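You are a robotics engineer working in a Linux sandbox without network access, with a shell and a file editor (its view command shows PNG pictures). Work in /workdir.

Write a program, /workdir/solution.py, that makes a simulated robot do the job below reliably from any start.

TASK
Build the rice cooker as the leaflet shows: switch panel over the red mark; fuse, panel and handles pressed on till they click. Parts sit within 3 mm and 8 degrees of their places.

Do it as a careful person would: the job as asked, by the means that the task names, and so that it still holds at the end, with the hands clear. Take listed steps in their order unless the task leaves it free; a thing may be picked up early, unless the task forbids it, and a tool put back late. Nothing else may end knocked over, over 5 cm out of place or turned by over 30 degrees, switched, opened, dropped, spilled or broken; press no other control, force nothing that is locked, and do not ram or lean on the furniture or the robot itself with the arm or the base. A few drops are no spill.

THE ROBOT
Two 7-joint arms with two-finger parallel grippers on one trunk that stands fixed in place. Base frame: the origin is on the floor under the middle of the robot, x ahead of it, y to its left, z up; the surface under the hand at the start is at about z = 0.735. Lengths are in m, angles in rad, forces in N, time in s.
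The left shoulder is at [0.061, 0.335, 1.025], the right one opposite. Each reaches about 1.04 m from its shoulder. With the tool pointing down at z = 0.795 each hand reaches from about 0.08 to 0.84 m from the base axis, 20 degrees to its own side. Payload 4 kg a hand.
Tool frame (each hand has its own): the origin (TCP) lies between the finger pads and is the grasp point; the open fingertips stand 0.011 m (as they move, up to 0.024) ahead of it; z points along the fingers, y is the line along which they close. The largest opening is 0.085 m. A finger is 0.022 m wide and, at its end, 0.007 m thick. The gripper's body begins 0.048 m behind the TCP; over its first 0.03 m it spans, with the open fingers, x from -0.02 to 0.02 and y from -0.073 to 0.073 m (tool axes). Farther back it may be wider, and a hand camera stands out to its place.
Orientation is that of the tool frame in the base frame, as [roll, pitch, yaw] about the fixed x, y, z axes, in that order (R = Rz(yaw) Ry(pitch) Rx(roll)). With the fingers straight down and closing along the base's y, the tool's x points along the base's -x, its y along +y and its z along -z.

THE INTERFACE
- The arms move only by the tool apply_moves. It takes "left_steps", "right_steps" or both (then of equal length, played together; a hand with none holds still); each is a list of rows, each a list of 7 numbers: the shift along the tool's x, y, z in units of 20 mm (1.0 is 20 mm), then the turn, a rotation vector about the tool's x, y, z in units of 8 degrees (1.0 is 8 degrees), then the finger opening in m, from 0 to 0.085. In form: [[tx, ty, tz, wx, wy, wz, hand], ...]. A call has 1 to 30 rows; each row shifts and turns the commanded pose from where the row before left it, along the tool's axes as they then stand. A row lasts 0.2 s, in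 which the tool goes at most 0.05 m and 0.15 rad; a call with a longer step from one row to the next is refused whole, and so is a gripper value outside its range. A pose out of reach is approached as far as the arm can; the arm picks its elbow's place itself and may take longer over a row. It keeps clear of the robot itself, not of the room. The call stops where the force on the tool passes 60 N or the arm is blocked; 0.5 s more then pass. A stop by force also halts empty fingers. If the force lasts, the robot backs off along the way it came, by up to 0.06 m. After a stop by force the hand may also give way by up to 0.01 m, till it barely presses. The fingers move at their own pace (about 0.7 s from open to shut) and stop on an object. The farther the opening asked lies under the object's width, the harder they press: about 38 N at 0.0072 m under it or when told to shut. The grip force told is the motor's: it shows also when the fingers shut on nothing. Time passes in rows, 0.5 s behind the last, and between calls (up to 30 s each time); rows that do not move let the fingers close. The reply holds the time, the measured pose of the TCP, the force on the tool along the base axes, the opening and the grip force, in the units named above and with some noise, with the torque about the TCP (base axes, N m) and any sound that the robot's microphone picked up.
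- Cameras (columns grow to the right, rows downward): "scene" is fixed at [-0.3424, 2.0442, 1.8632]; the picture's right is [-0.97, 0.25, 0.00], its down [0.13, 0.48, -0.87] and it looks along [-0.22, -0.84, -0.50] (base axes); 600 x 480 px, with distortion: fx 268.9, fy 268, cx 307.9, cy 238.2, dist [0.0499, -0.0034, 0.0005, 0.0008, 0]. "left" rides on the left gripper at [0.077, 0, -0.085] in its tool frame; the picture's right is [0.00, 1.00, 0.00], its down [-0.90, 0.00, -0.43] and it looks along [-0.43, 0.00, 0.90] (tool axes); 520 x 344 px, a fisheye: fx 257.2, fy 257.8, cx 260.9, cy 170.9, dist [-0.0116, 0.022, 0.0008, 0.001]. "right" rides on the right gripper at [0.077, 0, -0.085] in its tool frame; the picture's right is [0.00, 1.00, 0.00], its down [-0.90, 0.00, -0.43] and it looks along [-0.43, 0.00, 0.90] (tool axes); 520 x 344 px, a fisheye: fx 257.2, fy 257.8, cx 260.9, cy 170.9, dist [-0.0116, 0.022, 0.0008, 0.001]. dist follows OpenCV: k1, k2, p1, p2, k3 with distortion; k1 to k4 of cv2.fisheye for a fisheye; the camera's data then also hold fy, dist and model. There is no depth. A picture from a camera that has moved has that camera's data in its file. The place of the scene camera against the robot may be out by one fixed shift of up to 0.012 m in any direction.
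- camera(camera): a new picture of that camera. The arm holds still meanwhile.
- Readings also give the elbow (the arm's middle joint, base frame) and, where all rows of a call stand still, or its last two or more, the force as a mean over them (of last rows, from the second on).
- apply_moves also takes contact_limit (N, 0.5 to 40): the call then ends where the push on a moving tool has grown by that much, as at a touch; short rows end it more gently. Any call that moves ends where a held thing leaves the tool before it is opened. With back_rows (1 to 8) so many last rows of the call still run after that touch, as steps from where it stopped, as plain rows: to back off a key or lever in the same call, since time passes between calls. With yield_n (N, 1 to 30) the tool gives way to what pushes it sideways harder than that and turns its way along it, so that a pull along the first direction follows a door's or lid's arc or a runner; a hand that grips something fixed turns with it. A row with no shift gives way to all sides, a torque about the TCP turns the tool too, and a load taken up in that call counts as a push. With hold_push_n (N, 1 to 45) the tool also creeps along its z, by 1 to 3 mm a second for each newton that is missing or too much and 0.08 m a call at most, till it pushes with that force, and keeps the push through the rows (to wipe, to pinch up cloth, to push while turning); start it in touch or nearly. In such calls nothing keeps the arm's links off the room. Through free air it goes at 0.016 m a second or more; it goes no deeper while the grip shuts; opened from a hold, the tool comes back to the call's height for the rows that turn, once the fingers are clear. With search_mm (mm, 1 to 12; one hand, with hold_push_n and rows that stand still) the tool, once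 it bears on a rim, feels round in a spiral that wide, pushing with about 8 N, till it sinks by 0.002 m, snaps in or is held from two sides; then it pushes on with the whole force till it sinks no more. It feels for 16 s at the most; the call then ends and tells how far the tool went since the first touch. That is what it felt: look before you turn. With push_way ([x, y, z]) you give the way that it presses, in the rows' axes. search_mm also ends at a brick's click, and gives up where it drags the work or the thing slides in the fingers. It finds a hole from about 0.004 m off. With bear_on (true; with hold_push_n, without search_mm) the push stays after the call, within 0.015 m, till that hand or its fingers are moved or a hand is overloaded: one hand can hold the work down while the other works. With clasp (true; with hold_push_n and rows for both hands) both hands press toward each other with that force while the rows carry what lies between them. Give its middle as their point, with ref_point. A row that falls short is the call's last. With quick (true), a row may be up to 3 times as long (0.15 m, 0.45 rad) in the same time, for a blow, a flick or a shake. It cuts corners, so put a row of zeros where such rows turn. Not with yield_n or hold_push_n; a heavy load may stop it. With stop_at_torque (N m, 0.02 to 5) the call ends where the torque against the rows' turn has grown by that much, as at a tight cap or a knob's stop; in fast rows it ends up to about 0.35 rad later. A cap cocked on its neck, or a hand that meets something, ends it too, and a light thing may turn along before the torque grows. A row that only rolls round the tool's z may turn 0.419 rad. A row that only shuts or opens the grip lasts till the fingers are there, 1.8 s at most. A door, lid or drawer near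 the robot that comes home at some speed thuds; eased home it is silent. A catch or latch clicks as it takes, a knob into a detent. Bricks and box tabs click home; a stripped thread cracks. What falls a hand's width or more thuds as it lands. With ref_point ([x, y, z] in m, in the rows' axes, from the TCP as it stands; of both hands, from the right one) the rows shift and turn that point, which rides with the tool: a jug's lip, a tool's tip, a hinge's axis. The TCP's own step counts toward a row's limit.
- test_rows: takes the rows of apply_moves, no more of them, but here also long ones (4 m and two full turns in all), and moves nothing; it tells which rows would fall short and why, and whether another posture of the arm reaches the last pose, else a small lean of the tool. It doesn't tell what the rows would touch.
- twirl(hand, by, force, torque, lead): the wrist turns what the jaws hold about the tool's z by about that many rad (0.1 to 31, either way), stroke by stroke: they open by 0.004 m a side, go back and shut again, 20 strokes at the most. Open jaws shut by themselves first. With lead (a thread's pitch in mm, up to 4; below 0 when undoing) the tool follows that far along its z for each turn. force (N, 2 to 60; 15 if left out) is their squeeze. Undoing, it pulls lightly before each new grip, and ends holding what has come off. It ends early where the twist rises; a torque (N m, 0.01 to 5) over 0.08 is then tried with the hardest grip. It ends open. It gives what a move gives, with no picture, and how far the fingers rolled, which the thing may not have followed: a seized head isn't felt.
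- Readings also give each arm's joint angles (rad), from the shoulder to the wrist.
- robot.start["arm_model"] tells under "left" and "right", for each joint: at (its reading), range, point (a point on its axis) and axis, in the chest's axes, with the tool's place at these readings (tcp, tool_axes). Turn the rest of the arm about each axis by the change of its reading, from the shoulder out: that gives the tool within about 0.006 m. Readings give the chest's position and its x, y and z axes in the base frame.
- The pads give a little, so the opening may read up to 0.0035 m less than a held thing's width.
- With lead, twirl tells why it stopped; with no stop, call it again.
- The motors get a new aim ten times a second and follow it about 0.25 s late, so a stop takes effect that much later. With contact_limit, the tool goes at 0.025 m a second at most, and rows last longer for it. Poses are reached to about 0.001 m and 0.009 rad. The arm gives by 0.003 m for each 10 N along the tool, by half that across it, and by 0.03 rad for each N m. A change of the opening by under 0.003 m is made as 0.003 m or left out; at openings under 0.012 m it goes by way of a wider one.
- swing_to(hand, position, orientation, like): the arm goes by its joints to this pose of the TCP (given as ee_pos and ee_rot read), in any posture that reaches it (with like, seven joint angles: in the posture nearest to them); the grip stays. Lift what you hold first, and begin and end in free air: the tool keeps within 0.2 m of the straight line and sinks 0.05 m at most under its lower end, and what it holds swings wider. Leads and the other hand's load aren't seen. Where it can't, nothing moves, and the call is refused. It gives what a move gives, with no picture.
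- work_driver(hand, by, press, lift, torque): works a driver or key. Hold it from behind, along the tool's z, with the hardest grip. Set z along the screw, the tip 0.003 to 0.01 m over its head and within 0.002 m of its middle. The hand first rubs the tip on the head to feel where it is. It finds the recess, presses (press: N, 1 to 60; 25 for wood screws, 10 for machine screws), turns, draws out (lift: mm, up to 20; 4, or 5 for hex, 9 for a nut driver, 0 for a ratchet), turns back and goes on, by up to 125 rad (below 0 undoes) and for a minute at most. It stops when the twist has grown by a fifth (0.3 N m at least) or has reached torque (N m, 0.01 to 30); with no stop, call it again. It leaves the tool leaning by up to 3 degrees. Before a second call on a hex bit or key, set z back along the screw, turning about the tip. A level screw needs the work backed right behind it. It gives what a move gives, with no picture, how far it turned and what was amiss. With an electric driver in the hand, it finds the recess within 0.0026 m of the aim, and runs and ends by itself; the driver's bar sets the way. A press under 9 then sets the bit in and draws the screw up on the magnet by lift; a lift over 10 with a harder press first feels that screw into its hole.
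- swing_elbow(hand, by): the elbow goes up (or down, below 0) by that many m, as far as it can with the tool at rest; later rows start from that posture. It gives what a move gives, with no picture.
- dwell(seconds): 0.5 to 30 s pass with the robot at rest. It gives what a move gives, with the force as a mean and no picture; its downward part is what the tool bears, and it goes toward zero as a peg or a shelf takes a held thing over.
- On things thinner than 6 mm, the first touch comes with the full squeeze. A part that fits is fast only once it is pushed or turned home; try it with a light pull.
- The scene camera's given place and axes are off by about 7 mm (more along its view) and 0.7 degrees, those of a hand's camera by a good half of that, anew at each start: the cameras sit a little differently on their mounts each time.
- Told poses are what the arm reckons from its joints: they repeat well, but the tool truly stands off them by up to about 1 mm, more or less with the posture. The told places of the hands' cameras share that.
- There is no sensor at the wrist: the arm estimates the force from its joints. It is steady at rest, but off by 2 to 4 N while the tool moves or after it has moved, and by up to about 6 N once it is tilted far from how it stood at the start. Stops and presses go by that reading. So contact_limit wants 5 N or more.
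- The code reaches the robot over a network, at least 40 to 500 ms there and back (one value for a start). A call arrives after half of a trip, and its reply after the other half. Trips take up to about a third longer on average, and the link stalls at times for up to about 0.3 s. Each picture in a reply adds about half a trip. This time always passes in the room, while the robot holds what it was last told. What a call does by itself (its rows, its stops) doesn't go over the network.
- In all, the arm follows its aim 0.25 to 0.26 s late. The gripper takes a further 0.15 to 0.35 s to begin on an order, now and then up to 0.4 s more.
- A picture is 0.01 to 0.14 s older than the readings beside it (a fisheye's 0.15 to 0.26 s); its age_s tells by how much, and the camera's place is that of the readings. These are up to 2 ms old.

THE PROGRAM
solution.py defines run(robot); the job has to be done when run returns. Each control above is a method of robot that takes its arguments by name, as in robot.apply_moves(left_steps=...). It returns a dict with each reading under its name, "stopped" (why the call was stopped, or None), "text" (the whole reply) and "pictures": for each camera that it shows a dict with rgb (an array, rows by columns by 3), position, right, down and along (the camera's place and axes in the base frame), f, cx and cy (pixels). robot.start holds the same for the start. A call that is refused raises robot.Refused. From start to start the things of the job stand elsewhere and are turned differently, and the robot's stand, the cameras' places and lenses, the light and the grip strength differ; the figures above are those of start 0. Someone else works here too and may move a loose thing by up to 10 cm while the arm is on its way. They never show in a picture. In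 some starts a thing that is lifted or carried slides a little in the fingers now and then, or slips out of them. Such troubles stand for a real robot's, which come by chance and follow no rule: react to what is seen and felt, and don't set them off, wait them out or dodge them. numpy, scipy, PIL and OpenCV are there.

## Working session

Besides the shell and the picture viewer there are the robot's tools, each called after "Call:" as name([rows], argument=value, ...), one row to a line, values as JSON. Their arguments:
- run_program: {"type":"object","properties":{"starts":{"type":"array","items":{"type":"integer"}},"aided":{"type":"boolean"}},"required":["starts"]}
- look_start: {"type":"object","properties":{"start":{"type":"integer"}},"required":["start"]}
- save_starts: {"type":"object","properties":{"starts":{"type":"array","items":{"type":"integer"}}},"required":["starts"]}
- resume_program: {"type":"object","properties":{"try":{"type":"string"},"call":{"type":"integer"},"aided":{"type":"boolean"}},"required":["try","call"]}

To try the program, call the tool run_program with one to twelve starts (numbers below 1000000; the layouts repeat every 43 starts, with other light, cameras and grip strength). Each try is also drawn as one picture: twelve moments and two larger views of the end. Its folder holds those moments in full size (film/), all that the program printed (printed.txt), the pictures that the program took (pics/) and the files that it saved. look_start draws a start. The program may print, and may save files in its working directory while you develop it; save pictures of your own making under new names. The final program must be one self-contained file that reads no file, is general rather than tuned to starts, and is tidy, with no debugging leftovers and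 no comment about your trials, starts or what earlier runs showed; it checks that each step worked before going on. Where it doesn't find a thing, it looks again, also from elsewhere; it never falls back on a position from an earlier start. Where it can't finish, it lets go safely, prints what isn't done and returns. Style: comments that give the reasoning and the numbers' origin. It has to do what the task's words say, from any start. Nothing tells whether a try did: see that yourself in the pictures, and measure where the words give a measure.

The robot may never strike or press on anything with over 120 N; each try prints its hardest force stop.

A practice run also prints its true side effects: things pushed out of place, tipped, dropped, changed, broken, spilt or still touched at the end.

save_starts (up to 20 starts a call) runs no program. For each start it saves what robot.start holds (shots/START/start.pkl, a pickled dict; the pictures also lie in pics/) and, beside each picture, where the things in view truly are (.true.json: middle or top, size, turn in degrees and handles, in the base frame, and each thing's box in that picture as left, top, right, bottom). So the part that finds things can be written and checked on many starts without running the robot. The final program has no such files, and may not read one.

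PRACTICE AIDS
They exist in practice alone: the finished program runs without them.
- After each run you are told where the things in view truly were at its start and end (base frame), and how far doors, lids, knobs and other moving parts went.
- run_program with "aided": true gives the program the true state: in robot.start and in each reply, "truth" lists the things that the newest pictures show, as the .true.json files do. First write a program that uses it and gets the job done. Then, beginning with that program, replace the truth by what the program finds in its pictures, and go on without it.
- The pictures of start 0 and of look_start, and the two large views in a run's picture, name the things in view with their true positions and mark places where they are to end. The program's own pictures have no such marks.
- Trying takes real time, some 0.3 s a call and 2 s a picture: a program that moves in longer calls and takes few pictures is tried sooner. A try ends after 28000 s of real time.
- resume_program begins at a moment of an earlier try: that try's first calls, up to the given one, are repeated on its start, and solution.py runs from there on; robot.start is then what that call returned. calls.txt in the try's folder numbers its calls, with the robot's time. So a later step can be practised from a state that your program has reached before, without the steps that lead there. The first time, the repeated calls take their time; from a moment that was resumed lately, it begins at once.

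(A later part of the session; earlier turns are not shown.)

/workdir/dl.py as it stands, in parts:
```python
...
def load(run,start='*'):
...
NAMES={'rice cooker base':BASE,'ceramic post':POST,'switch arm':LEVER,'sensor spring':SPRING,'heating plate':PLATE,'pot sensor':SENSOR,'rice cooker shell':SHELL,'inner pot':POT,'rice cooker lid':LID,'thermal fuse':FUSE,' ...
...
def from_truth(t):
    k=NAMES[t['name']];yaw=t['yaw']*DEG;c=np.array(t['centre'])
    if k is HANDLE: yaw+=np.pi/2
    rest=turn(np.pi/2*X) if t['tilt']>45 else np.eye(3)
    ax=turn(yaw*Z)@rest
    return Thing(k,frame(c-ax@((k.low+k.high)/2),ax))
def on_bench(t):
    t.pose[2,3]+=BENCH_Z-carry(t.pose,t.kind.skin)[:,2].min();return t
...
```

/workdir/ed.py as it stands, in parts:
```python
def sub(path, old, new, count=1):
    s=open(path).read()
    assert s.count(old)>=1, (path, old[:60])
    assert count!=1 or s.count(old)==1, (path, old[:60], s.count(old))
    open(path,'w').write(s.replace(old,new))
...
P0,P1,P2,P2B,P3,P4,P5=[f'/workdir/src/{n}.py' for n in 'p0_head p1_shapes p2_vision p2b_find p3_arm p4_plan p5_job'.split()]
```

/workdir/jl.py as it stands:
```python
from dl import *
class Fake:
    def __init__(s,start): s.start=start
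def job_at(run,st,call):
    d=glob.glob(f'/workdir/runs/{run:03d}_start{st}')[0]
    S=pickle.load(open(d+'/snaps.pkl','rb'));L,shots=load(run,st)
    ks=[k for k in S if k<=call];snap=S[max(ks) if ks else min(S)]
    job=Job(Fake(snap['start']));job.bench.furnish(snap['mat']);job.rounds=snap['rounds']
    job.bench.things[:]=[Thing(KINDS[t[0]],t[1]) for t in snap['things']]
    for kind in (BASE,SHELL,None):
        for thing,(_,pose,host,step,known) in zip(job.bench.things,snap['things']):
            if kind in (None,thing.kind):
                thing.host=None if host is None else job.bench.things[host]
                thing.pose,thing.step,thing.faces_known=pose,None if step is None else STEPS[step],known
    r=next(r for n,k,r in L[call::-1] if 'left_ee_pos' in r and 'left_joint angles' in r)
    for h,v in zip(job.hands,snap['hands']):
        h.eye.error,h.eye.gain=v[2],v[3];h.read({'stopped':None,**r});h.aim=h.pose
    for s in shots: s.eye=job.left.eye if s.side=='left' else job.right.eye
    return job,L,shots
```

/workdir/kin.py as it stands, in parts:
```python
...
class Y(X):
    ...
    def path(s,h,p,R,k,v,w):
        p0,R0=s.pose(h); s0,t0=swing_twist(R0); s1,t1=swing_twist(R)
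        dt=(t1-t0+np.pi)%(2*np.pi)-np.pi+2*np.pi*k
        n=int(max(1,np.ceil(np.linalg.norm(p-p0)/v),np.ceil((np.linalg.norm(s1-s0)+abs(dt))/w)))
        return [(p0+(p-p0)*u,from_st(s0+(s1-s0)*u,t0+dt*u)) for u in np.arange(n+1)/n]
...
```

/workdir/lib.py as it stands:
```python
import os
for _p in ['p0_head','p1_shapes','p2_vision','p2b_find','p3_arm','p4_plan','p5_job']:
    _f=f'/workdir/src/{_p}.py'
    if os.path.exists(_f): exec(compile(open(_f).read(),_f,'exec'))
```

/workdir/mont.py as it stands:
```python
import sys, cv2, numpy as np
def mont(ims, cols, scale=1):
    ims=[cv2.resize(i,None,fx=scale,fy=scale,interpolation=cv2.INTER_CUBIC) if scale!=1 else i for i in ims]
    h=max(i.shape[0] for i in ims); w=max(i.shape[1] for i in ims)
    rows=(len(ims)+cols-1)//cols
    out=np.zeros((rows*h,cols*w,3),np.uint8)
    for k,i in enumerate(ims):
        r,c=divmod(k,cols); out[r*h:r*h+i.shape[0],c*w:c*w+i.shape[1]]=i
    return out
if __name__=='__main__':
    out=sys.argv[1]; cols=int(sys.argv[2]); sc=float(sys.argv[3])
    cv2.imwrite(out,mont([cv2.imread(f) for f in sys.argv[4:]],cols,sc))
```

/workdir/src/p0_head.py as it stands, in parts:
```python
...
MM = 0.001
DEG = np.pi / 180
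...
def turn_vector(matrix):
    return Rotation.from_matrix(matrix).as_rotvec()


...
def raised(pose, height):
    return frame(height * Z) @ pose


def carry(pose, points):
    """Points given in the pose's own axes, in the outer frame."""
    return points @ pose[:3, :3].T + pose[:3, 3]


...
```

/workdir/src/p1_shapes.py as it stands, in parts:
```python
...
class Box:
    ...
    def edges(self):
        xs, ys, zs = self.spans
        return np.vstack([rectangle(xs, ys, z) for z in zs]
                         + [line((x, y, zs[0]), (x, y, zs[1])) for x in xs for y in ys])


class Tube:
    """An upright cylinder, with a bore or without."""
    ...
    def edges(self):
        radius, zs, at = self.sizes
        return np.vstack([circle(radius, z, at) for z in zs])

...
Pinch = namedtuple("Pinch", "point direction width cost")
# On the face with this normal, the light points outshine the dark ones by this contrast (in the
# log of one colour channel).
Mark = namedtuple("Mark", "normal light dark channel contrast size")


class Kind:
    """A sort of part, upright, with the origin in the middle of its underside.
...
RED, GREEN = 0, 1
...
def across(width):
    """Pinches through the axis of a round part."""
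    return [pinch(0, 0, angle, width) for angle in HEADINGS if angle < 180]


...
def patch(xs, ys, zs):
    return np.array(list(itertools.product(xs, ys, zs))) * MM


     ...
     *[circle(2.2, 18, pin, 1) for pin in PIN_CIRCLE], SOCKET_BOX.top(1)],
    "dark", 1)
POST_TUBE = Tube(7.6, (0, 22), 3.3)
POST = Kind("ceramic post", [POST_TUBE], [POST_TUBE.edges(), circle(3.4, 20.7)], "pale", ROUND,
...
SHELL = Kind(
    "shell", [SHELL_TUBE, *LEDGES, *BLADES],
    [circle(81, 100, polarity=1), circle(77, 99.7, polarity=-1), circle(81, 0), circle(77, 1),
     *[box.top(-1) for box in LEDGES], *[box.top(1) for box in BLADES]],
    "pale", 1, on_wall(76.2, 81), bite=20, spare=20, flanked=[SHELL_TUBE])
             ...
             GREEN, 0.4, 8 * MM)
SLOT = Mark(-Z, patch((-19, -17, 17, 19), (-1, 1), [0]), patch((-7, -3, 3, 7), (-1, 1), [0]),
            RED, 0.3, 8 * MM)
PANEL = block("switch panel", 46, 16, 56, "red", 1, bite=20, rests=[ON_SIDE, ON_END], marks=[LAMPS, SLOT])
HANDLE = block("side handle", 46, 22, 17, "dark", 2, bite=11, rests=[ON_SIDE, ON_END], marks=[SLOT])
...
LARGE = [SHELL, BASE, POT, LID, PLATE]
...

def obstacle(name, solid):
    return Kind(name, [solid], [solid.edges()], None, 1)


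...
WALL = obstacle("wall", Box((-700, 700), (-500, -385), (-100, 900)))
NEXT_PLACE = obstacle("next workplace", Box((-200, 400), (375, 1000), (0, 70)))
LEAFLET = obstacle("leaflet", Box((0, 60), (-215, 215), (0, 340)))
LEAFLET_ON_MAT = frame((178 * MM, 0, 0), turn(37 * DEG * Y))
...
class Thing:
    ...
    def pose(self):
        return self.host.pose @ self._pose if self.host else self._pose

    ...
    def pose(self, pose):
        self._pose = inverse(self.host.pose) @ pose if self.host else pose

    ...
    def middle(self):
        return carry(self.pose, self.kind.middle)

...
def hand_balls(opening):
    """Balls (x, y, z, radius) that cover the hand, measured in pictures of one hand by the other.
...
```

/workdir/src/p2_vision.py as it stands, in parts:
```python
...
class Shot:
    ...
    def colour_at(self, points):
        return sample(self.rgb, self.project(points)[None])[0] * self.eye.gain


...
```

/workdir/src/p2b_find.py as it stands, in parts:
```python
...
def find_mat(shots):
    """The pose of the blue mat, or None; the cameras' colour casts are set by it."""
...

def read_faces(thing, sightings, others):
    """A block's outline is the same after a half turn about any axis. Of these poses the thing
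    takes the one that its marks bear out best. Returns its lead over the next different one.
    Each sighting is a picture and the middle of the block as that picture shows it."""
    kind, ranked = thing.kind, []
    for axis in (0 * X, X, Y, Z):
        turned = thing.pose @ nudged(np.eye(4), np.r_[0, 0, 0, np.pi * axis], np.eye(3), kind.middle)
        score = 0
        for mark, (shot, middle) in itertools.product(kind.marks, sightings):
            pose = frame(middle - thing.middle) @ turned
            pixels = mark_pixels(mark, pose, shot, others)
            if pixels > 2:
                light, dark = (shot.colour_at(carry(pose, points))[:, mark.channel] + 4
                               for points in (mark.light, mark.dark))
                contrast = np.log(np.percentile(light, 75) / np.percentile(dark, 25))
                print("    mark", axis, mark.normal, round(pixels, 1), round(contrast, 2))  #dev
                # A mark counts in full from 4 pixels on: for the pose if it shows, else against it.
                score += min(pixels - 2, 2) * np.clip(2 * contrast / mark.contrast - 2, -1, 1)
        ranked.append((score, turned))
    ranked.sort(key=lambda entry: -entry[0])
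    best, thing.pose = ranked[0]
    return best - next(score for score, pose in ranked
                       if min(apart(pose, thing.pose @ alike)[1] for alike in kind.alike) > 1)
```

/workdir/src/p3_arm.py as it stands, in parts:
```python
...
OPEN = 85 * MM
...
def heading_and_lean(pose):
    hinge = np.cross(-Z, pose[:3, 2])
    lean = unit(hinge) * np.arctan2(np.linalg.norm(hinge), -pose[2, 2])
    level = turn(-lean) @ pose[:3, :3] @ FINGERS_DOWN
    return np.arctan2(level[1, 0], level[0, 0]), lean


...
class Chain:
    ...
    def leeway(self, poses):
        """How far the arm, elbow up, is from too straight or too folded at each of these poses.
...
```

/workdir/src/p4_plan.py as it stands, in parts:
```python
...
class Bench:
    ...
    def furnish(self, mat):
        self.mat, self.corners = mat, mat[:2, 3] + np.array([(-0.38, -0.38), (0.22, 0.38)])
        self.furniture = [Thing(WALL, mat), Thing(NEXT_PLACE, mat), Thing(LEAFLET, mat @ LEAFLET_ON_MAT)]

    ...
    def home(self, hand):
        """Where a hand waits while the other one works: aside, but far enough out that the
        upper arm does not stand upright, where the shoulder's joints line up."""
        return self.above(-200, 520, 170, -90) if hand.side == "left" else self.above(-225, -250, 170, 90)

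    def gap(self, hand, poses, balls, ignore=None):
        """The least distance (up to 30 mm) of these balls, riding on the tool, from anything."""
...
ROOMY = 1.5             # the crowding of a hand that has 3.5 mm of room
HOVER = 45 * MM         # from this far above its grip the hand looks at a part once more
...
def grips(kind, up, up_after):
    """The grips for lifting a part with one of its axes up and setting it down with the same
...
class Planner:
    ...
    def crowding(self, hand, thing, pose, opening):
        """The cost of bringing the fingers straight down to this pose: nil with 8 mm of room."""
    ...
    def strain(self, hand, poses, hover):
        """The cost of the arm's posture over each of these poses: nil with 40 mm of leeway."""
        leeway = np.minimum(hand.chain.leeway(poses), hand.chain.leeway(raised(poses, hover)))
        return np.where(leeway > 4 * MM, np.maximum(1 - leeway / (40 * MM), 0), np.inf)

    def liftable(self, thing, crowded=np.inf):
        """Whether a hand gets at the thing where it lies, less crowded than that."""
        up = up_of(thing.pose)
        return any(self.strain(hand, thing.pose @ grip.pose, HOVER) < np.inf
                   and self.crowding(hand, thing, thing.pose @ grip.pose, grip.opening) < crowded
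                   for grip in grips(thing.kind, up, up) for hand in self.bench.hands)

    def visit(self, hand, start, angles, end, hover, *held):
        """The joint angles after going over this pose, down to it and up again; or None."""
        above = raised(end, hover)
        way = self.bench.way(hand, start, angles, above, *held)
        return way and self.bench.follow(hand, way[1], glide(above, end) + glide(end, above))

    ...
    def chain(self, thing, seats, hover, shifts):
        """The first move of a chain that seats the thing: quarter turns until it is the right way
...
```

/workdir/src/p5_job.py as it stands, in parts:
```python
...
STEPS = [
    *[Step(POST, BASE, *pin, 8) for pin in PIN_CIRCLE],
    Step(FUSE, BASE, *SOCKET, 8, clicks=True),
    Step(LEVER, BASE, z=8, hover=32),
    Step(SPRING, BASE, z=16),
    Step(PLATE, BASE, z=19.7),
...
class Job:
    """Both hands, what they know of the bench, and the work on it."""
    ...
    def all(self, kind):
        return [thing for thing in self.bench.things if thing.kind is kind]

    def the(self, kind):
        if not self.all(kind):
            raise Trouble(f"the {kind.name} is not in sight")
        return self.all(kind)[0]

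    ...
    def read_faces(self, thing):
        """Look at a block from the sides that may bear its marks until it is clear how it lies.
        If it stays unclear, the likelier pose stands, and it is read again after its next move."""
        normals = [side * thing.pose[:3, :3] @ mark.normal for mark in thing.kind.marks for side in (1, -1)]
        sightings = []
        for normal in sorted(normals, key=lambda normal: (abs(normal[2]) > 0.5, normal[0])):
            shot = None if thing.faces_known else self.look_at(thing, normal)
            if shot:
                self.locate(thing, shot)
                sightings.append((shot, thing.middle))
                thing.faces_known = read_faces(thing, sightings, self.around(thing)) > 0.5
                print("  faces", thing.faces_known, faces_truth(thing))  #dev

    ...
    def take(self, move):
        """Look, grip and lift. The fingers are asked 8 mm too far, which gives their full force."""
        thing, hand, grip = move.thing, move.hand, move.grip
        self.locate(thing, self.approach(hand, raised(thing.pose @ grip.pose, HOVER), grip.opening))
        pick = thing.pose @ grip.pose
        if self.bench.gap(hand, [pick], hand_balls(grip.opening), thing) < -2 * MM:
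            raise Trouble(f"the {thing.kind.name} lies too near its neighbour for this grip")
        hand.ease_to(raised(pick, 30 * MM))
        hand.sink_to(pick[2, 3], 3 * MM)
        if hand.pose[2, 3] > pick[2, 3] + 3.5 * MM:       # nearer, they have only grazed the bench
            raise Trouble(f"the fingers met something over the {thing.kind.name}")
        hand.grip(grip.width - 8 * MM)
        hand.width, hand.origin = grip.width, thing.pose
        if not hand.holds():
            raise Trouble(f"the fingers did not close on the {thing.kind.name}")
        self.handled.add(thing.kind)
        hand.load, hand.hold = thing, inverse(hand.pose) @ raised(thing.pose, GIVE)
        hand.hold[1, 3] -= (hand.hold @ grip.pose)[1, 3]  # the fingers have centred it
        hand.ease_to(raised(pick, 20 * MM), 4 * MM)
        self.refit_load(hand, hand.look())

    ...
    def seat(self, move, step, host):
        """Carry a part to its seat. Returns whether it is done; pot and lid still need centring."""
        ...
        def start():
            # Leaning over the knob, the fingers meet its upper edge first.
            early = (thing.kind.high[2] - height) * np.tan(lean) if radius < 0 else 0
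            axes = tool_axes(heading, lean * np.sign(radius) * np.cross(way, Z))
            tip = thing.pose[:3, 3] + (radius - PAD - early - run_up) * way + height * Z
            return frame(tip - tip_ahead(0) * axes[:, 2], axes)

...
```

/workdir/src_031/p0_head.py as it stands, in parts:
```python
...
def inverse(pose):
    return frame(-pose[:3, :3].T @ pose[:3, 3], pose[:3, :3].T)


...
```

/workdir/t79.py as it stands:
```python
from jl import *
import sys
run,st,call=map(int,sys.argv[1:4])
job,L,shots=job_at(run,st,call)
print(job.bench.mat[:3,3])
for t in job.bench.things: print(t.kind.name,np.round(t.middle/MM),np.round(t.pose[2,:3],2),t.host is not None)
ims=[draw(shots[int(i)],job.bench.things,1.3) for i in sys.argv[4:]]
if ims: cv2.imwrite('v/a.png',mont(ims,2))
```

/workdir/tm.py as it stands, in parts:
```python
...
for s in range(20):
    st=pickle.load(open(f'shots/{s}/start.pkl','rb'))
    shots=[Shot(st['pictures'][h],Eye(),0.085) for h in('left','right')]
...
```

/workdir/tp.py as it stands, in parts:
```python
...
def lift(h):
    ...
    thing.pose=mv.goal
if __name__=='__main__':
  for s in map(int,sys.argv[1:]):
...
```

```bash
cd /workdir; grep -v "check\|mark\|load\|host\|loose\|lower\|seat \|still" runs/033_start20/dev.txt | cut -c1-150 | tail -8; cat > tq.py <<'E'
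"""plan-only simulation of a layout from its truth (shots/N)"""
from dl import *
import json,sys
from tp import go,lift,do
class R: pass
def setup(s):
    st=pickle.load(open(f'shots/{s}/start.pkl','rb'))
    r=R();r.start=st
    job=Job(r);hands=job.hands;bench=job.bench
    bench.furnish(find_mat([h.shot for h in hands]))
    T=[]
    for c in ('left','right','scene'):
        for t in json.load(open(f'shots/{s}/pics/000_{c}.true.json'))['things']:
            if t['name'] in NAMES and not any(o['name']==t['name'] and np.linalg.norm(np.subtract(o['centre'],t['centre']))<.01 for o in T): T.append(t)
    bench.things=[on_bench(from_truth(t)) for t in T]
    return job
if __name__=='__main__':
    job=setup(int(sys.argv[1]))
    print(job.bench.mat[:3,3],turn_vector(job.bench.mat[:3,:3])/DEG)
    for t in job.bench.things: print(t.kind.name,np.round(t.middle/MM),np.round(carry(inverse(job.bench.mat),t.middle)/MM),np.round(t.pose[:3,:3].T.ravel(),2))
E
python tq.py 20
```

```text
  push 22 True
  centre shell [0.2 0.3] [0.2 0.8] [0.2 0.5]
[423] t=723 side handle SEAT right w46 [370.  27. 743.] h-81 l0 -> [ 629. -181.  821.] h-98 l0
  push 14 False
    [451] apply_moves  {'heard': 'snap'}
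  push 18 True
  centre shell [-0.9 -1.7] [-1.  -1.1] [-1.  -1.4]
no grip brings the switch panel to its seat; looking again
[ 0.615 -0.11   0.735] [0. 0. 0.]
base [643. -86. 748.] [28. 24. 13.] [ 0.14  0.99  0.   -0.99  0.14  0.    0.    0.    1.  ]
ceramic post [ 524. -109.  746.] [-91.   1.  11.] [ 0.09 -1.    0.    1.    0.09  0.    0.    0.    1.  ]
ceramic post [769.   7. 746.] [154. 117.  11.] [-0.99 -0.16  0.    0.16 -0.99  0.    0.    0.    1.  ]
ceramic post [ 633. -253.  746.] [  18. -143.   11.] [ 0.71 -0.71  0.    0.71  0.71  0.    0.    0.    1.  ]
switch arm [ 485. -238.  739.] [-130. -128.    4.] [-0.95  0.31  0.   -0.31 -0.95  0.    0.    0.    1.  ]
sensor spring [454. -49. 741.] [-161.   61.    6.] [ 0.6 -0.8  0.   0.8  0.6  0.   0.   0.   1. ]
heating plate [406. 179. 744.] [-209.  289.    9.] [ 0.62  0.79  0.   -0.79  0.62  0.    0.    0.    1.  ]
pot sensor [ 355. -172.  743.] [-260.  -62.    8.] [ 0.1   0.99  0.   -0.99  0.1   0.    0.    0.    1.  ]
shell [676. 163. 785.] [ 61. 273.  50.] [ 0.03 -1.    0.    1.    0.03  0.    0.    0.    1.  ]
inner pot [ 707. -374.  780.] [  92. -264.   45.] [ 0.  1.  0. -1.  0.  0.  0.  0.  1.]
lid [ 504. -371.  756.] [-111. -261.   21.] [ 0.12 -0.99  0.    0.99  0.12  0.    0.    0.    1.  ]
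thermal fuse [774. -48. 741.] [159.  62.   6.] [ 0.34 -0.94  0.    0.    0.    1.   -0.94 -0.34  0.  ]
switch panel [ 558. -227.  743.] [ -57. -117.    8.] [ 1.    0.03  0.   -0.    0.    1.    0.03 -1.    0.  ]
side handle [370.  27. 743.] [-245.  137.    8.] [ 0.99  0.16  0.   -0.16  0.99  0.    0.    0.    1.  ]
side handle [ 467. -137.  743.] [-148.  -27.    8.] [-0.95  0.31  0.   -0.31 -0.95  0.    0.    0.    1.  ]
```

View /workdir/shots/20/pics/000_right.png

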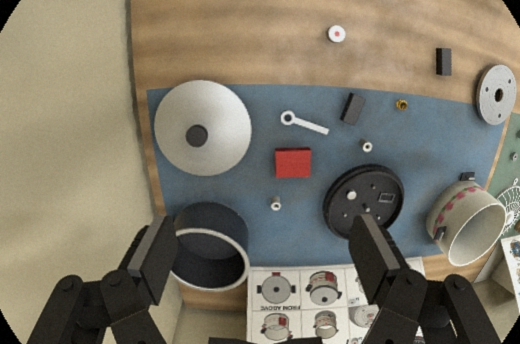

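```bash
cd /workdir; cat > t83.py <<'E'
from tq import *
job=setup(20);b=job.bench;pl=job.planner
for h in job.hands: lift(h);go(b,h,b.home(h),OPEN)
for st in STEPS[:-3]:
    host=job.the(st.host);t=next(t for t in job.all(st.kind) if not t.host);t.host=host;t.step=st;t.pose=host.pose@st.seat
st=STEPS[-3];host=job.the(SHELL);t=job.the(PANEL);seat=host.pose@st.seat
print(np.round(seat[:3,3]/MM))
for g in grips(PANEL,(0,0,1),(0,0,1)):
    put=seat@g.pose;hd,ln=heading_and_lean(put)
    r=[(round(float(pl.strain(h,put,st.hover)),1),round(pl.crowding(h,t,put,g.width+t.kind.release),1)) for h in job.hands]
    if r[0][1]<np.inf:
        print(round(g.width/MM),np.round(g.pose[:3,3]/MM),round(hd/DEG),np.round(ln/DEG),r,[np.round(h.chain.leeway(np.array([put,raised(put,st.hover)]))/MM) for h in job.hands], 
          [pl.visit(h,h.aim,h.angles,put,st.hover,g.width,t,inverse(g.pose)) is not None for h in job.hands])
E
time python t83.py
```

```text
[734. -99. 759.]
46 [ 0. -2. 59.] -8 [ 1.  7. -0.] [(inf, np.float64(2.1)), (inf, np.float64(2.1))] [array([-118., -122.]), array([-33., -38.])] [False, False]
46 [ 0. -3. 60.] -8 [ 2. 14. -0.] [(inf, np.float64(1.9)), (inf, np.float64(1.9))] [array([-152., -156.]), array([-67., -72.])] [False, False]
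46 [ 0. -5. 60.] -8 [ 3. 21. -0.] [(inf, np.float64(2.0)), (inf, np.float64(2.0))] [array([-186., -190.]), array([-100., -104.])] [False, False]
46 [ 0. -6. 60.] -8 [ 4. 28. -0.] [(inf, np.float64(2.1)), (inf, np.float64(2.1))] [array([-218., -221.]), array([-132., -135.])] [False, False]
46 [ 0. -2. 59.] 172 [ 1.  7. -0.] [(inf, np.float64(2.1)), (inf, np.float64(2.1))] [array([-118., -122.]), array([-33., -38.])] [False, False]
46 [ 0. -3. 60.] 172 [ 2. 14. -0.] [(inf, np.float64(1.9)), (inf, np.float64(1.9))] [array([-152., -156.]), array([-67., -72.])] [False, False]
46 [ 0. -5. 60.] 172 [ 3. 21. -0.] [(inf, np.float64(2.0)), (inf, np.float64(2.0))] [array([-186., -190.]), array([-100., -104.])] [False, False]
46 [ 0. -6. 60.] 172 [ 4. 28. -0.] [(inf, np.float64(2.1)), (inf, np.float64(2.1))] [array([-218., -221.]), array([-132., -135.])] [False, False]
46 [ 0. -7. 59.] -8 [ 1.  7. -0.] [(inf, np.float64(0.6)), (inf, np.float64(0.6))] [array([-122., -127.]), array([-37., -42.])] [False, False]
46 [ 0. -8. 60.] -8 [ 2. 14. -0.] [(inf, np.float64(0.3)), (inf, np.float64(0.3))] [array([-157., -161.]), array([-72., -76.])] [False, False]
46 [  0. -10.  60.] -8 [ 3. 21. -0.] [(inf, np.float64(0.4)), (inf, np.float64(0.4))] [array([-191., -194.]), array([-105., -108.])] [False, False]
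46 [  0. -11.  60.] -8 [ 4. 28. -0.] [(inf, np.float64(0.5)), (inf, np.float64(0.5))] [array([-223., -226.]), array([-136., -139.])] [False, False]
46 [ 0. -7. 59.] 172 [ 1.  7. -0.] [(inf, np.float64(0.6)), (inf, np.float64(0.6))] [array([-122., -127.]), array([-37., -42.])] [False, False]
46 [ 0. -8. 60.] 172 [ 2. 14. -0.] [(inf, np.float64(0.3)), (inf, np.float64(0.3))] [array([-157., -161.]), array([-72., -76.])] [False, False]
46 [  0. -10.  60.] 172 [ 3. 21. -0.] [(inf, np.float64(0.4)), (inf, np.float64(0.4))] [array([-191., -194.]), array([-105., -108.])] [False, False]
real	0m5.813s
user	0m5.935s
sys	0m0.036s
```

```bash
cd /workdir; grep -v "check\|mark\|load\|host\|lower\|seat \|still\|stops so" runs/033_start25/dev.txt | cut -c1-150 | tail -48 | head -28; cat > t84.py <<'E'
from jl import *
import os,re
seen={}
for d in sorted(glob.glob('runs/0[123]*_start*')):
    m=re.match(r'runs/(\d+)_start(\d+)',d);run,st=int(m[1]),int(m[2])
    if not os.path.exists(d+'/snaps.pkl'): continue
    S=pickle.load(open(d+'/snaps.pkl','rb'))
    if not S: continue
    s=S[min(S)]
    if s['step']: continue
    b=[t[1] for t in s['things'] if t[0]=='base']
    if b: seen.setdefault(st%43,[]).append((*np.round(b[0][:2,3]/MM).astype(int).tolist(),round(np.arctan2(-b[0][1,1],-b[0][0,1])/DEG)))
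for k in sorted(seen): print(k,seen[k][:4])
E
python t84.py
```

```text
[127] t=223 thermal fuse SEAT right w12 [360.  30. 743.] h-121 l0 -> [ 637. -142.  743.] h-90 l0
  [134] loose fuse 1.00/53 d[ 0.3 -0.3  0. ] r[ 0.   0.  -2.2] 
  push 14 False
  push 18 False
    [149] apply_moves  {'heard': 'snap'}
  push 22 True
[154] t=270 switch arm SEAT right w9 [ 428. -140.  739.] h114 l0 -> [ 615. -104.  743.] h0 l0
  [161] loose arm 0.89/87 d[-0.7 -0.2  0. ] r[ 0.   0.  -0.4] 
    [168] apply_moves stopped in row 10 (right hand): the held thing left the tool; the commanded pose is now the measured one {'open': (0.085, 0.0)}
the switch arm has slipped out of the fingers; looking again
  search switch arm [(0.86, 447, -148, 739, 0), (0.48, 430, -147, 739, 0), (0.47, 503, -155, 739, 0), (0.44, 520, -155, 739, 0)]
  found switch arm 0.86 [ 447. -148.  739.] [0. 0. 1.]
[190] t=321 switch arm SEAT right w9 [ 447. -148.  739.] h175 l0 -> [ 615. -104.  743.] h0 l0
  [198] loose arm 0.75/87 d[ 0.1 -0.6  0. ] r[ 0.   0.  -0.2] 
[216] t=382 sensor spring SEAT right w16 [666.  16. 741.] h45 l7 -> [ 615. -104.  751.] h45 l7
  [224] loose spring 0.80/49 d[-0.7 -1.1  0. ] r[0. 0. 0.] 
[242] t=426 heating plate SEAT right w52 [442. 165. 744.] h42 l0 -> [ 615. -104.  755.] h45 l0
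  [250] loose plate 0.81/170 d[-0.2  0.2  0. ] r[0.  0.  0.1] 
  [276] loose sensor 0.82/85 d[0.6 0.3 0. ] r[0. 0. 0.] 
  faces True None
[276] t=492 pot sensor SEAT right w25 [ 630. -229.  743.] h-60 l0 -> [ 616. -104.  768.] h-60 l0
  [283] loose sensor 0.79/84 d[-0.8 -1.   0. ] r[0. 0. 0.] 
  [307] loose handle 0.99/102 d[-0.2 -0.   0. ] r[ 0.   0.  -0.2] 
  faces True None
the side handle is not where it was; looking again
  search side handle [(0.88, 617, 18, 743, 0), (0.56, 619, 18, 746, 90), (0.45, 614, -13, 758, 90), (0.38, 767, 100, 758, 90)]
  found side handle 0.88 [617.  18. 743.] [0. 0. 1.]
  [338] loose handle 0.91/102 d[ 0.2 -0.5  0. ] r[ 0.   0.  -0.3] Traceback (most recent call last):
  File "/workdir/t84.py", line 10, in <module>
    if s['step']: continue
       ~^^^^^^^^
KeyError: 'step'
```

```bash
cd /workdir; sed -i "s/if s\['step'\]: continue/if s.get('step',1): continue/" t84.py; python t84.py;  grep -v "check\|mark\|load\|host\|lower\|seat \|still\|stops so" runs/033_start25/dev.txt | cut -c1-150 | tail -21; python t79.py 33 25 500 -3 -5
```

```text
0 [(625, -98, 172), (626, -97, 172), (625, -99, 172), (625, -98, 172)]
1 [(595, -162, -89), (595, -162, -89), (595, -162, -89), (594, -162, -89)]
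2 [(636, -89, -176), (636, -89, -176), (636, -89, -176), (635, -87, -176)]
3 [(606, -81, 173), (604, -81, 174), (605, -82, 173), (605, -82, 173)]
4 [(660, -142, 174), (660, -142, 174), (660, -143, 174), (660, -143, 174)]
5 [(604, -98, 180), (606, -99, 180), (605, -99, 180), (605, -99, 179)]
6 [(616, -105, 180), (615, -105, -180), (614, -104, -180), (615, -105, 180)]
7 [(615, -105, -180), (614, -105, -180), (614, -106, -180), (614, -106, -180)]
8 [(667, -91, -174), (667, -94, -175), (668, -93, -175), (667, -95, -175)]
9 [(614, -104, -180), (614, -104, 180), (613, -104, -180), (615, -106, -180)]
10 [(612, -103, 177), (614, -104, 177), (613, -105, 177), (612, -101, 177)]
11 [(605, -100, 174), (605, -100, 174), (605, -100, 174), (604, -100, 174)]
12 [(592, -159, 90), (592, -159, 90), (592, -159, 90), (592, -158, 91)]
13 [(651, -105, -180), (652, -105, -180), (652, -105, -180), (653, -104, 180)]
14 [(615, -204, 180), (615, -203, -180), (615, -205, -180), (615, -204, 180)]
15 [(621, -102, -179), (621, -103, -179), (622, -104, -179), (621, -103, -179)]
16 [(627, -111, 160), (626, -111, 160), (626, -111, 160), (626, -110, 160)]
17 [(668, -112, -179), (668, -112, -179), (667, -112, -179), (667, -111, -179)]
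18 [(605, -125, -177), (605, -125, -178), (606, -124, -177), (605, -125, -177)]
19 [(692, -104, 96), (693, -103, 96), (693, -103, 96), (692, -103, 96)]
21 [(715, -155, 180)]
22 [(614, -105, -180)]
23 [(624, -93, 173)]
24 [(658, -113, -179)]
25 [(615, -104, -180)]
26 [(615, -105, 180)]
27 [(631, -84, 88)]
28 [(607, -121, 180)]
29 [(618, -102, -92)]
  [338] loose handle 0.91/102 d[ 0.2 -0.5  0. ] r[ 0.   0.  -0.3] 
  faces True None
  [346] loose panel 0.90/69 d[-0.9  0.2  0. ] r[ 0. -0.  0.] 
  faces True None
[346] t=613 shell SEAT left w5 [690. 151. 785.] h-95 l0 -> [ 616. -105.  751.] h-91 l0
  [353] loose shell 0.92/364 d[ 0.1 -0.6  0. ] r[ 0.   0.  -0.1] 
  centre shell [-0.3 -1.5] [-0.5  0.4] [-0.4 -0.5]
no grip brings the side handle to its seat; looking again
  centre shell [-0.3 -1.5] [-0.5  0.4] [-0.4 -0.6]
no grip brings the side handle to its seat; looking again
  centre shell [-0.4 -1.4] [-0.6  0.4] [-0.5 -0.5]
no grip brings the side handle to its seat; looking again
  centre shell [-0.2 -1.5] [-0.5  0.6] [-0.4 -0.4]
no grip brings the side handle to its seat; looking again
  centre shell [-0.1 -1.5] [-0.6  0.4] [-0.4 -0.6]
no grip brings the side handle to its seat; looking again
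  centre shell [-0.1 -1.5] [-0.5  0.5] [-0.3 -0.5]
no grip brings the side handle to its seat; looking again
  centre shell [ 0.  -1.5] [-0.5  0.4] [-0.2 -0.6]
no grip brings the side handle to its seat; looking again
Not mounted: side handle, side handle, switch panel, inner pot, lid
[ 0.62  -0.11   0.735]
shell [ 617. -104.  801.] [0. 0. 1.] True
base [ 618. -103.  748.] [0. 0. 1.] False
inner pot [ 657. -341.  780.] [0. 0. 1.] False
lid [ 426. -359.  756.] [0. 0. 1.] False
heating plate [ 616. -104.  764.] [0. 0. 1.] True
switch panel [358. -88. 743.] [-0.  1. -0.] False
thermal fuse [ 639. -141.  751.] [0. 0. 1.] True
side handle [438. -36. 743.] [0. 0. 1.] False
pot sensor [ 618. -103.  771.] [0. 0. 1.] True
sensor spring [ 618. -103.  757.] [0. 0. 1.] True
ceramic post [597. -66. 754.] [0. 0. 1.] True
ceramic post [ 660. -104.  754.] [0. 0. 1.] True
ceramic post [ 596. -139.  754.] [0. 0. 1.] True
switch arm [ 618. -103.  747.] [0. 0. 1.] True
side handle [617.  19. 743.] [0. 0. 1.] False
```

View /workdir/v/a.png

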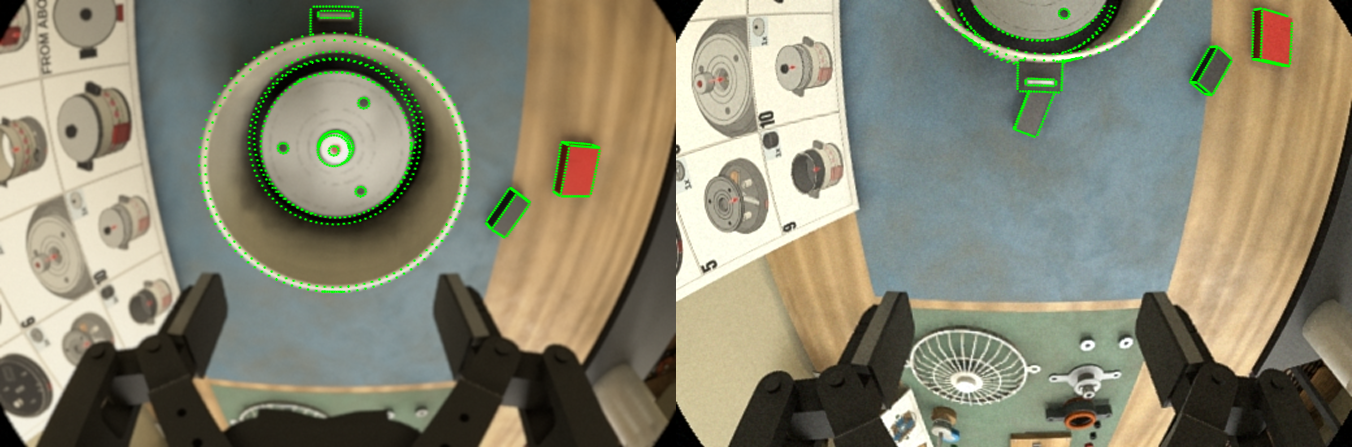

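```bash
cd /workdir; cat > t85.py <<'E'
from jl import *
job,L,shots=job_at(33,25,500);b=job.bench;pl=job.planner
t=max(job.all(HANDLE),key=lambda t:t.middle[0])
print(pl.liftable(t),pl.liftable(t,ROOMY))
for g in grips(HANDLE,(0,0,1),(0,0,1)):
    pick=t.pose@g.pose;hd,ln=heading_and_lean(pick)
    for h in job.hands:
        s,c=float(pl.strain(h,pick,HOVER)),pl.crowding(h,t,pick,g.opening)
        if s+c<np.inf:
            ang=pl.visit(h,h.aim,h.angles,pick,HOVER,g.opening)
            balls=np.c_[carry(inverse(g.pose),t.kind.skin),np.zeros(len(t.kind.skin))]
            print(h.side,round(g.width/MM),np.round(g.pose[:3,3]/MM),round(hd/DEG),np.round(ln/DEG),round(s,1),round(c,1),ang is not None,
              [round(b.gap(h,[raised(pick,z*MM)],balls,t)/MM) for z in(20,45,60,80,100)],[round(b.gap(h,[raised(pick,z*MM)],hand_balls(g.width),t)/MM) for z in(20,45,60,80,100)])
E
time python t85.py
```

```text
True True
left 22 [ 5.  0. 32.] 70 [-13.   5.   0.] 0.0 1.0 True [16, 17, 3, -2, 5] [5, 9, 5, 8, 19]
left 22 [ 7.  0. 33.] 70 [-20.   7.   0.] 0.0 0.6 True [16, 17, 3, -2, 5] [11, 10, 5, 9, 21]
left 22 [10.  0. 33.] 70 [-26.  10.   0.] 0.0 1.0 True [16, 17, 3, -2, 5] [16, 12, 6, 10, 24]
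left 22 [ 5.  0. 32.] -110 [-13.   5.   0.] 0.0 1.0 True [16, 17, 3, -2, 5] [5, 9, 5, 8, 19]
left 22 [ 7.  0. 33.] -110 [-20.   7.   0.] 0.0 0.6 True [16, 17, 3, -2, 5] [11, 10, 5, 9, 21]
left 22 [10.  0. 33.] -110 [-26.  10.   0.] 0.0 1.0 True [16, 17, 3, -2, 5] [16, 12, 6, 10, 24]
left 22 [10.  0. 32.] 70 [-13.   5.   0.] 0.0 0.0 True [16, 17, 3, -2, 5] [10, 14, 10, 11, 22]
left 22 [12.  0. 33.] 70 [-20.   7.   0.] 0.0 0.0 True [16, 17, 3, -2, 5] [16, 15, 10, 13, 24]
left 22 [15.  0. 33.] 70 [-26.  10.   0.] 0.0 0.0 True [16, 17, 3, -2, 5] [21, 16, 10, 15, 26]
left 22 [ 7.  0. 31.] -110 [-7.  2.  0.] 0.0 1.2 True [16, 17, 3, -2, 5] [4, 11, 9, 10, 20]
right 22 [ 7.  0. 31.] -110 [-7.  2.  0.] 0.4 1.2 True [16, 17, 3, -2, 5] [4, 11, 9, 10, 20]
left 22 [10.  0. 32.] -110 [-13.   5.   0.] 0.0 0.0 True [16, 17, 3, -2, 5] [10, 14, 10, 11, 22]
left 22 [12.  0. 33.] -110 [-20.   7.   0.] 0.0 0.0 True [16, 17, 3, -2, 5] [16, 15, 10, 13, 24]
left 22 [15.  0. 33.] -110 [-26.  10.   0.] 0.0 0.0 True [16, 17, 3, -2, 5] [21, 16, 10, 15, 26]
left 22 [ 2.  0. 33.] 70 [-20.   7.   0.] 0.0 2.1 False [16, 17, 3, -2, 5] [6, 6, 1, 4, 20]
left 22 [ 5.  0. 33.] 70 [-26.  10.   0.] 0.0 1.8 True [16, 17, 3, -2, 5] [12, 7, 1, 5, 21]
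left 22 [ 2.  0. 33.] -110 [-20.   7.   0.] 0.0 2.1 False [16, 17, 3, -2, 5] [6, 6, 1, 4, 20]
left 22 [ 5.  0. 33.] -110 [-26.  10.   0.] 0.0 1.8 True [16, 17, 3, -2, 5] [12, 7, 1, 5, 21]
real	0m1.804s
user	0m1.870s
sys	0m0.111s
```

```bash
cd /workdir; python - <<'E'
import json,numpy as np
for s in (0,1,4,8,12,14,19,20):
    T={}
    for c in ('left','right','scene'):
        for t in json.load(open(f'shots/{s}/pics/000_{c}.true.json'))['things']:
            T[(t['name'],tuple(np.round(t['centre'],2)))]=t
    if s==0: print({k:v for k,v in next(iter(T.values())).items()})
    print(s,[(t['name'][-9:],*np.round(np.array(t['centre'][:2])*1000).astype(int).tolist(),round(t['yaw'])) for t in T.values() if not any(w in t['name'] for w in ('rice','post','arm','spring','plate','sensor','pot','fuse','panel','handle')) and t['centre'][1]<.45 and t['centre'][2]>.7])
E
```

```text
{'name': 'rice cooker base', 'centre': [0.624, -0.098, 0.748], 'size': [0.162, 0.163, 0.026], 'yaw': -98.0, 'tilt': 0, 'foot_top_z': [0.735, 0.761], 'box': [107, 241, 130, 252]}
0 [('thumb nut', 535, 313, -90)]
1 [('thumb nut', 535, 313, -90), ('thumb nut', 480, 313, -90)]
4 [('thumb nut', 530, 263, -90), ('thumb nut', 585, 263, -90)]
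8 [('thumb nut', 530, 313, -90)]
12 [('thumb nut', 530, 263, -90), ('thumb nut', 585, 263, -90), (' end bell', 575, 343, 0)]
14 [('thumb nut', 535, 213, -90)]
19 [('thumb nut', 480, 313, -90)]
20 [('thumb nut', 535, 313, -90)]
```

```bash
cd /workdir; python - <<'E'
import json,numpy as np,pickle
from dl import *
class R: pass
for s in range(21):
    T={}
    for c in ('left','right','scene'):
        for t in json.load(open(f'shots/{s}/pics/000_{c}.true.json'))['things']:
            T[(t['name'],tuple(np.round(t['centre'],2)))]=t
    r=R();r.start=pickle.load(open(f'shots/{s}/start.pkl','rb'));j=Job(r);m=find_mat([h.shot for h in j.hands])
    if m is None: continue
    own=[np.round((np.array(t['centre'][:2])-m[:2,3])/MM) for t in T.values() if t['name'] in NAMES and NAMES[t['name']] not in LARGE]
    print(s,np.round(m[:2,3]/MM),np.min(own,0),np.max(own,0),[(t['name'][-9:],*np.round((np.array(t['centre'][:2])-m[:2,3])*1000).astype(int).tolist()) for t in T.values() if t['name'] not in NAMES and t['centre'][1]-m[1,3]<.52 and t['centre'][2]>.7])
E
```

```text
0 [ 620. -110.] [-247. -153.] [134. 146.] [('thumb nut', -85, 423)]
1 [ 615. -110.] [-249. -126.] [123. 181.] [('thumb nut', -80, 423), ('thumb nut', -135, 423)]
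2 [ 620. -105.] [-247. -142.] [132. 180.] [('thumb nut', -85, 418), ('thumb nut', -140, 418)]
3 [ 615. -105.] [-283. -154.] [117.   4.] [('thumb nut', -135, 418)]
4 [ 665. -155.] [-225. -140.] [145. 149.] [('thumb nut', -135, 418), ('thumb nut', -80, 418)]
5 [ 615. -115.] [-251. -121.] [130. 170.] [('thumb nut', -80, 428)]
6 [ 620. -105.] [-232. -144.] [126. 156.] [('thumb nut', -85, 418)]
7 [ 615. -105.] [-215. -129.] [153. 214.] [('thumb nut', -135, 418)]
8 [ 665. -105.] [-241. -143.] [128. 290.] [('thumb nut', -135, 418)]
9 [ 615. -110.] [-251. -163.] [124. 134.] [('thumb nut', -80, 423)]
10 [ 620. -110.] [-241. -164.] [141. 231.] [('thumb nut', -140, 423), ('thumb nut', -85, 423)]
11 [ 620. -110.] [-279. -113.] [125. 160.] [('thumb nut', -140, 423)]
12 [ 665. -155.] [-220. -135.] [ 46. 179.] [('thumb nut', -135, 418), ('thumb nut', -80, 418), (' end bell', -90, 498)]
13 [ 670. -105.] [-286. -227.] [132. 136.] [('thumb nut', -140, 418), ('thumb nut', -85, 418)]
14 [ 615. -215.] [-232. -181.] [142. 177.] [('thumb nut', -80, 428)]
15 [ 615. -110.] [-232. -145.] [142. 330.] [('thumb nut', -80, 423)]
16 [ 620. -110.] [-265. -193.] [146. 138.] [('thumb nut', -140, 423)]
17 [ 665. -105.] [-262. -135.] [143. 248.] [('thumb nut', -135, 418)]
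18 [ 615. -110.] [-259. -129.] [106. 126.] [('thumb nut', -135, 423)]
19 [ 620. -105.] [-235. -219.] [ 40. 167.] [('thumb nut', -140, 418)]
20 [ 615. -110.] [-260. -143.] [159. 137.] [('thumb nut', -80, 423)]
```

```bash
cd /workdir; grep -h -B1 "host plate" runs/03[0-3]_start*/dev.txt | grep "host shell" | awk '{split($4,a,"/"); printf "%.1f\n", a[1]}' | sort | uniq -c; echo; grep -h "seat shell" runs/03[0-3]_start*/dev.txt | awk '{split($4,a,"/"); printf "%.1f\n", a[1]}' | sort | uniq -c; grep -h -B6 "seat shell" runs/03[0-3]_start*/dev.txt | grep lower | sort | uniq -c; cat ed.py
```

```text
      1 0.4
     23 0.5
     32 0.6
     41 0.7
    122 0.8
    117 0.9
     24 1.0

      3 0.6
      7 0.7
      7 0.8
     16 0.9
      4   lower -0.0 False
      6   lower -0.1 False
      3   lower -0.2 False
      2   lower -0.3 False
      3   lower -0.4 False
      3   lower -0.6 False
      1   lower -0.7 False
      1   lower -0.8 False
      1   lower -0.9 False
      1   lower -1.0 False
      1   lower -1.4 False
      1   lower 0.0 False
      1   lower 0.1 True
      2   lower 0.3 False
      1   lower 3.4 True
      1   lower 3.6 True
def sub(path, old, new, count=1):
    s=open(path).read()
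    assert s.count(old)>=1, (path, old[:60])
    assert count!=1 or s.count(old)==1, (path, old[:60], s.count(old))
    open(path,'w').write(s.replace(old,new))
def between(path, start, end, new):
    s=open(path).read(); a=s.index(start); b=s.index(end,a)
    open(path,'w').write(s[:a]+new+s[b:])
P0,P1,P2,P2B,P3,P4,P5=[f'/workdir/src/{n}.py' for n in 'p0_head p1_shapes p2_vision p2b_find p3_arm p4_plan p5_job'.split()]
```

```bash
cd /workdir; cp -r src src_033; cat > e20.py <<'E'
from ed import *
# --- marks
sub(P1,'''# On the face with this normal, the light points outshine the dark ones by this contrast (in the
# log of one colour channel).
Mark = namedtuple("Mark", "normal light dark channel contrast size")
''','''# On the face with this normal, the light points outshine the dark ones by this contrast (in the
# log of one colour channel), at one of these shifts along y. The light ones are taken at the
# percentile 50 + spread, the dark ones at 50 - spread.
Mark = namedtuple("Mark", "normal light dark channel contrast size spread shifts", defaults=(25, [0]))
''')
sub(P1,'''SLOT = Mark(-Z, patch((-19, -17, 17, 19), (-1, 1), [0]), patch((-7, -3, 3, 7), (-1, 1), [0]),
            RED, 0.3, 8 * MM)
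''','''# Seen at a slant, the slot's lit wall is as bright as the face; only a strip of it is dark.
SLOT = Mark(-Z, patch((-19, -17, 17, 19), [0], [0]), patch((-7, -3, 3, 7), [0], [0]),
            RED, 0.2, 8 * MM, 0, np.arange(-3, 4) * MM)
''')
sub(P2B,'''def read_faces(thing, sightings, others):''','''def mark_contrast(mark, pose, shot):
    def level(points, percentile):
        return np.array([np.percentile(shot.colour_at(carry(pose, points + shift * Y))[:, mark.channel],
                                       percentile) + 4 for shift in mark.shifts])

    return np.log(level(mark.light, 50 + mark.spread) / level(mark.dark, 50 - mark.spread)).max()


def read_faces(thing, sightings, others):''')
sub(P2B,'''                light, dark = (shot.colour_at(carry(pose, points))[:, mark.channel] + 4
                               for points in (mark.light, mark.dark))
                contrast = np.log(np.percentile(light, 75) / np.percentile(dark, 25))
''','''                contrast = mark_contrast(mark, pose, shot)
''')
sub(P5,'''        self.handled.add(thing.kind)
''','''        self.handled.add(thing.kind)
        thing.faces_known = not thing.kind.marks          # wherever it ends, they are read anew
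''')
sub(P5,'''        """Look at a block from the sides that may bear its marks until it is clear how it lies.
        If it stays unclear, the likelier pose stands, and it is read again after its next move."""''',
'''        """Look at a block from the sides that may bear its marks until it is clear how it lies.
        If it stays unclear, the likelier pose stands."""''')
# --- neighbour
sub(P1,'''def obstacle(name, solid):
    return Kind(name, [solid], [solid.edges()], None, 1)
''','''def obstacle(name, *solids):
    return Kind(name, solids, [solid.edges() for solid in solids], None, 1)
''')
sub(P1,'''NEXT_PLACE = obstacle("next workplace", Box((-200, 400), (375, 1000), (0, 70)))
''','''NEXT_PLACE = obstacle("parts of the next workplace", Box((-160, 400), (400, 1000), (0, 18)),
                      Box((-160, 400), (432, 1000), (0, 70)), Tube(95, (0, 45), at=(85, 476)))
''')
sub(P4,"np.array([(-0.38, -0.38), (0.22, 0.38)])","np.array([(-0.38, -0.38), (0.25, 0.46)])")
# --- base can be lifted
sub(P1,'''    "dark", 1)
POST_TUBE''','''    "dark", 1, across(9.6), bite=13)
POST_TUBE''')
E
python e20.py; cat > t86.py <<'E'
from dl import *
out=pickle.load(open('slots.pkl','rb'))
xs=np.arange(-23,23.1,.5);ys=np.arange(-8,8.1,.5)
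def new2(im):
    r=im[...,0]+4
    g=lambda X,Y:r[np.isin(ys,Y)][:,np.isin(xs,X)]
    Y=np.arange(-3,3.1,1)
    return np.log(np.median(g((-19,-17,17,19),Y),1)/np.median(g((-7,-3,3,7),Y),1)).max()
for name in('switch panel','side handle'):
  for lo,hi in((2,4),(4,99)):
    R=np.array([new2(o[5]) for o in out if o[3]==name and lo<o[4]<=hi])
    bins=[-1,.05,.1,.15,.2,.25,.3,.35,.4,.5,.7,9]
    print(name,lo,np.histogram(R,bins)[0])
print([(o[:3],round(o[4],1),round(new2(o[5]),2)) for o in out if .1<new2(o[5])<.35])
E
python t86.py
```

```text
switch panel 2 [0 0 0 0 0 0 0 0 0 0 0]
switch panel 4 [190  18   1   0   0   0   3   0   2   9  39]
side handle 2 [0 0 0 0 0 0 0 0 0 0 0]
side handle 4 [233  35   5   1   0   0   0   0   0   0   7]
[((24, 86, 621), np.float64(10.2), np.float64(0.1)), ((24, 89, 424), np.float64(11.6), np.float64(0.1)), ((24, 91, 471), np.float64(11.7), np.float64(0.11)), ((25, 89, 475), np.float64(11.6), np.float64(0.1)), ((26, 137, 363), np.float64(12.0), np.float64(0.18)), ((27, 139, 459), np.float64(11.4), np.float64(0.1)), ((27, 173, 348), np.float64(11.6), np.float64(0.11)), ((32, 180, 545), np.float64(5.9), np.float64(0.33)), ((33, 23, 347), np.float64(5.9), np.float64(0.33)), ((33, 28, 315), np.float64(5.7), np.float64(0.33))]
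```

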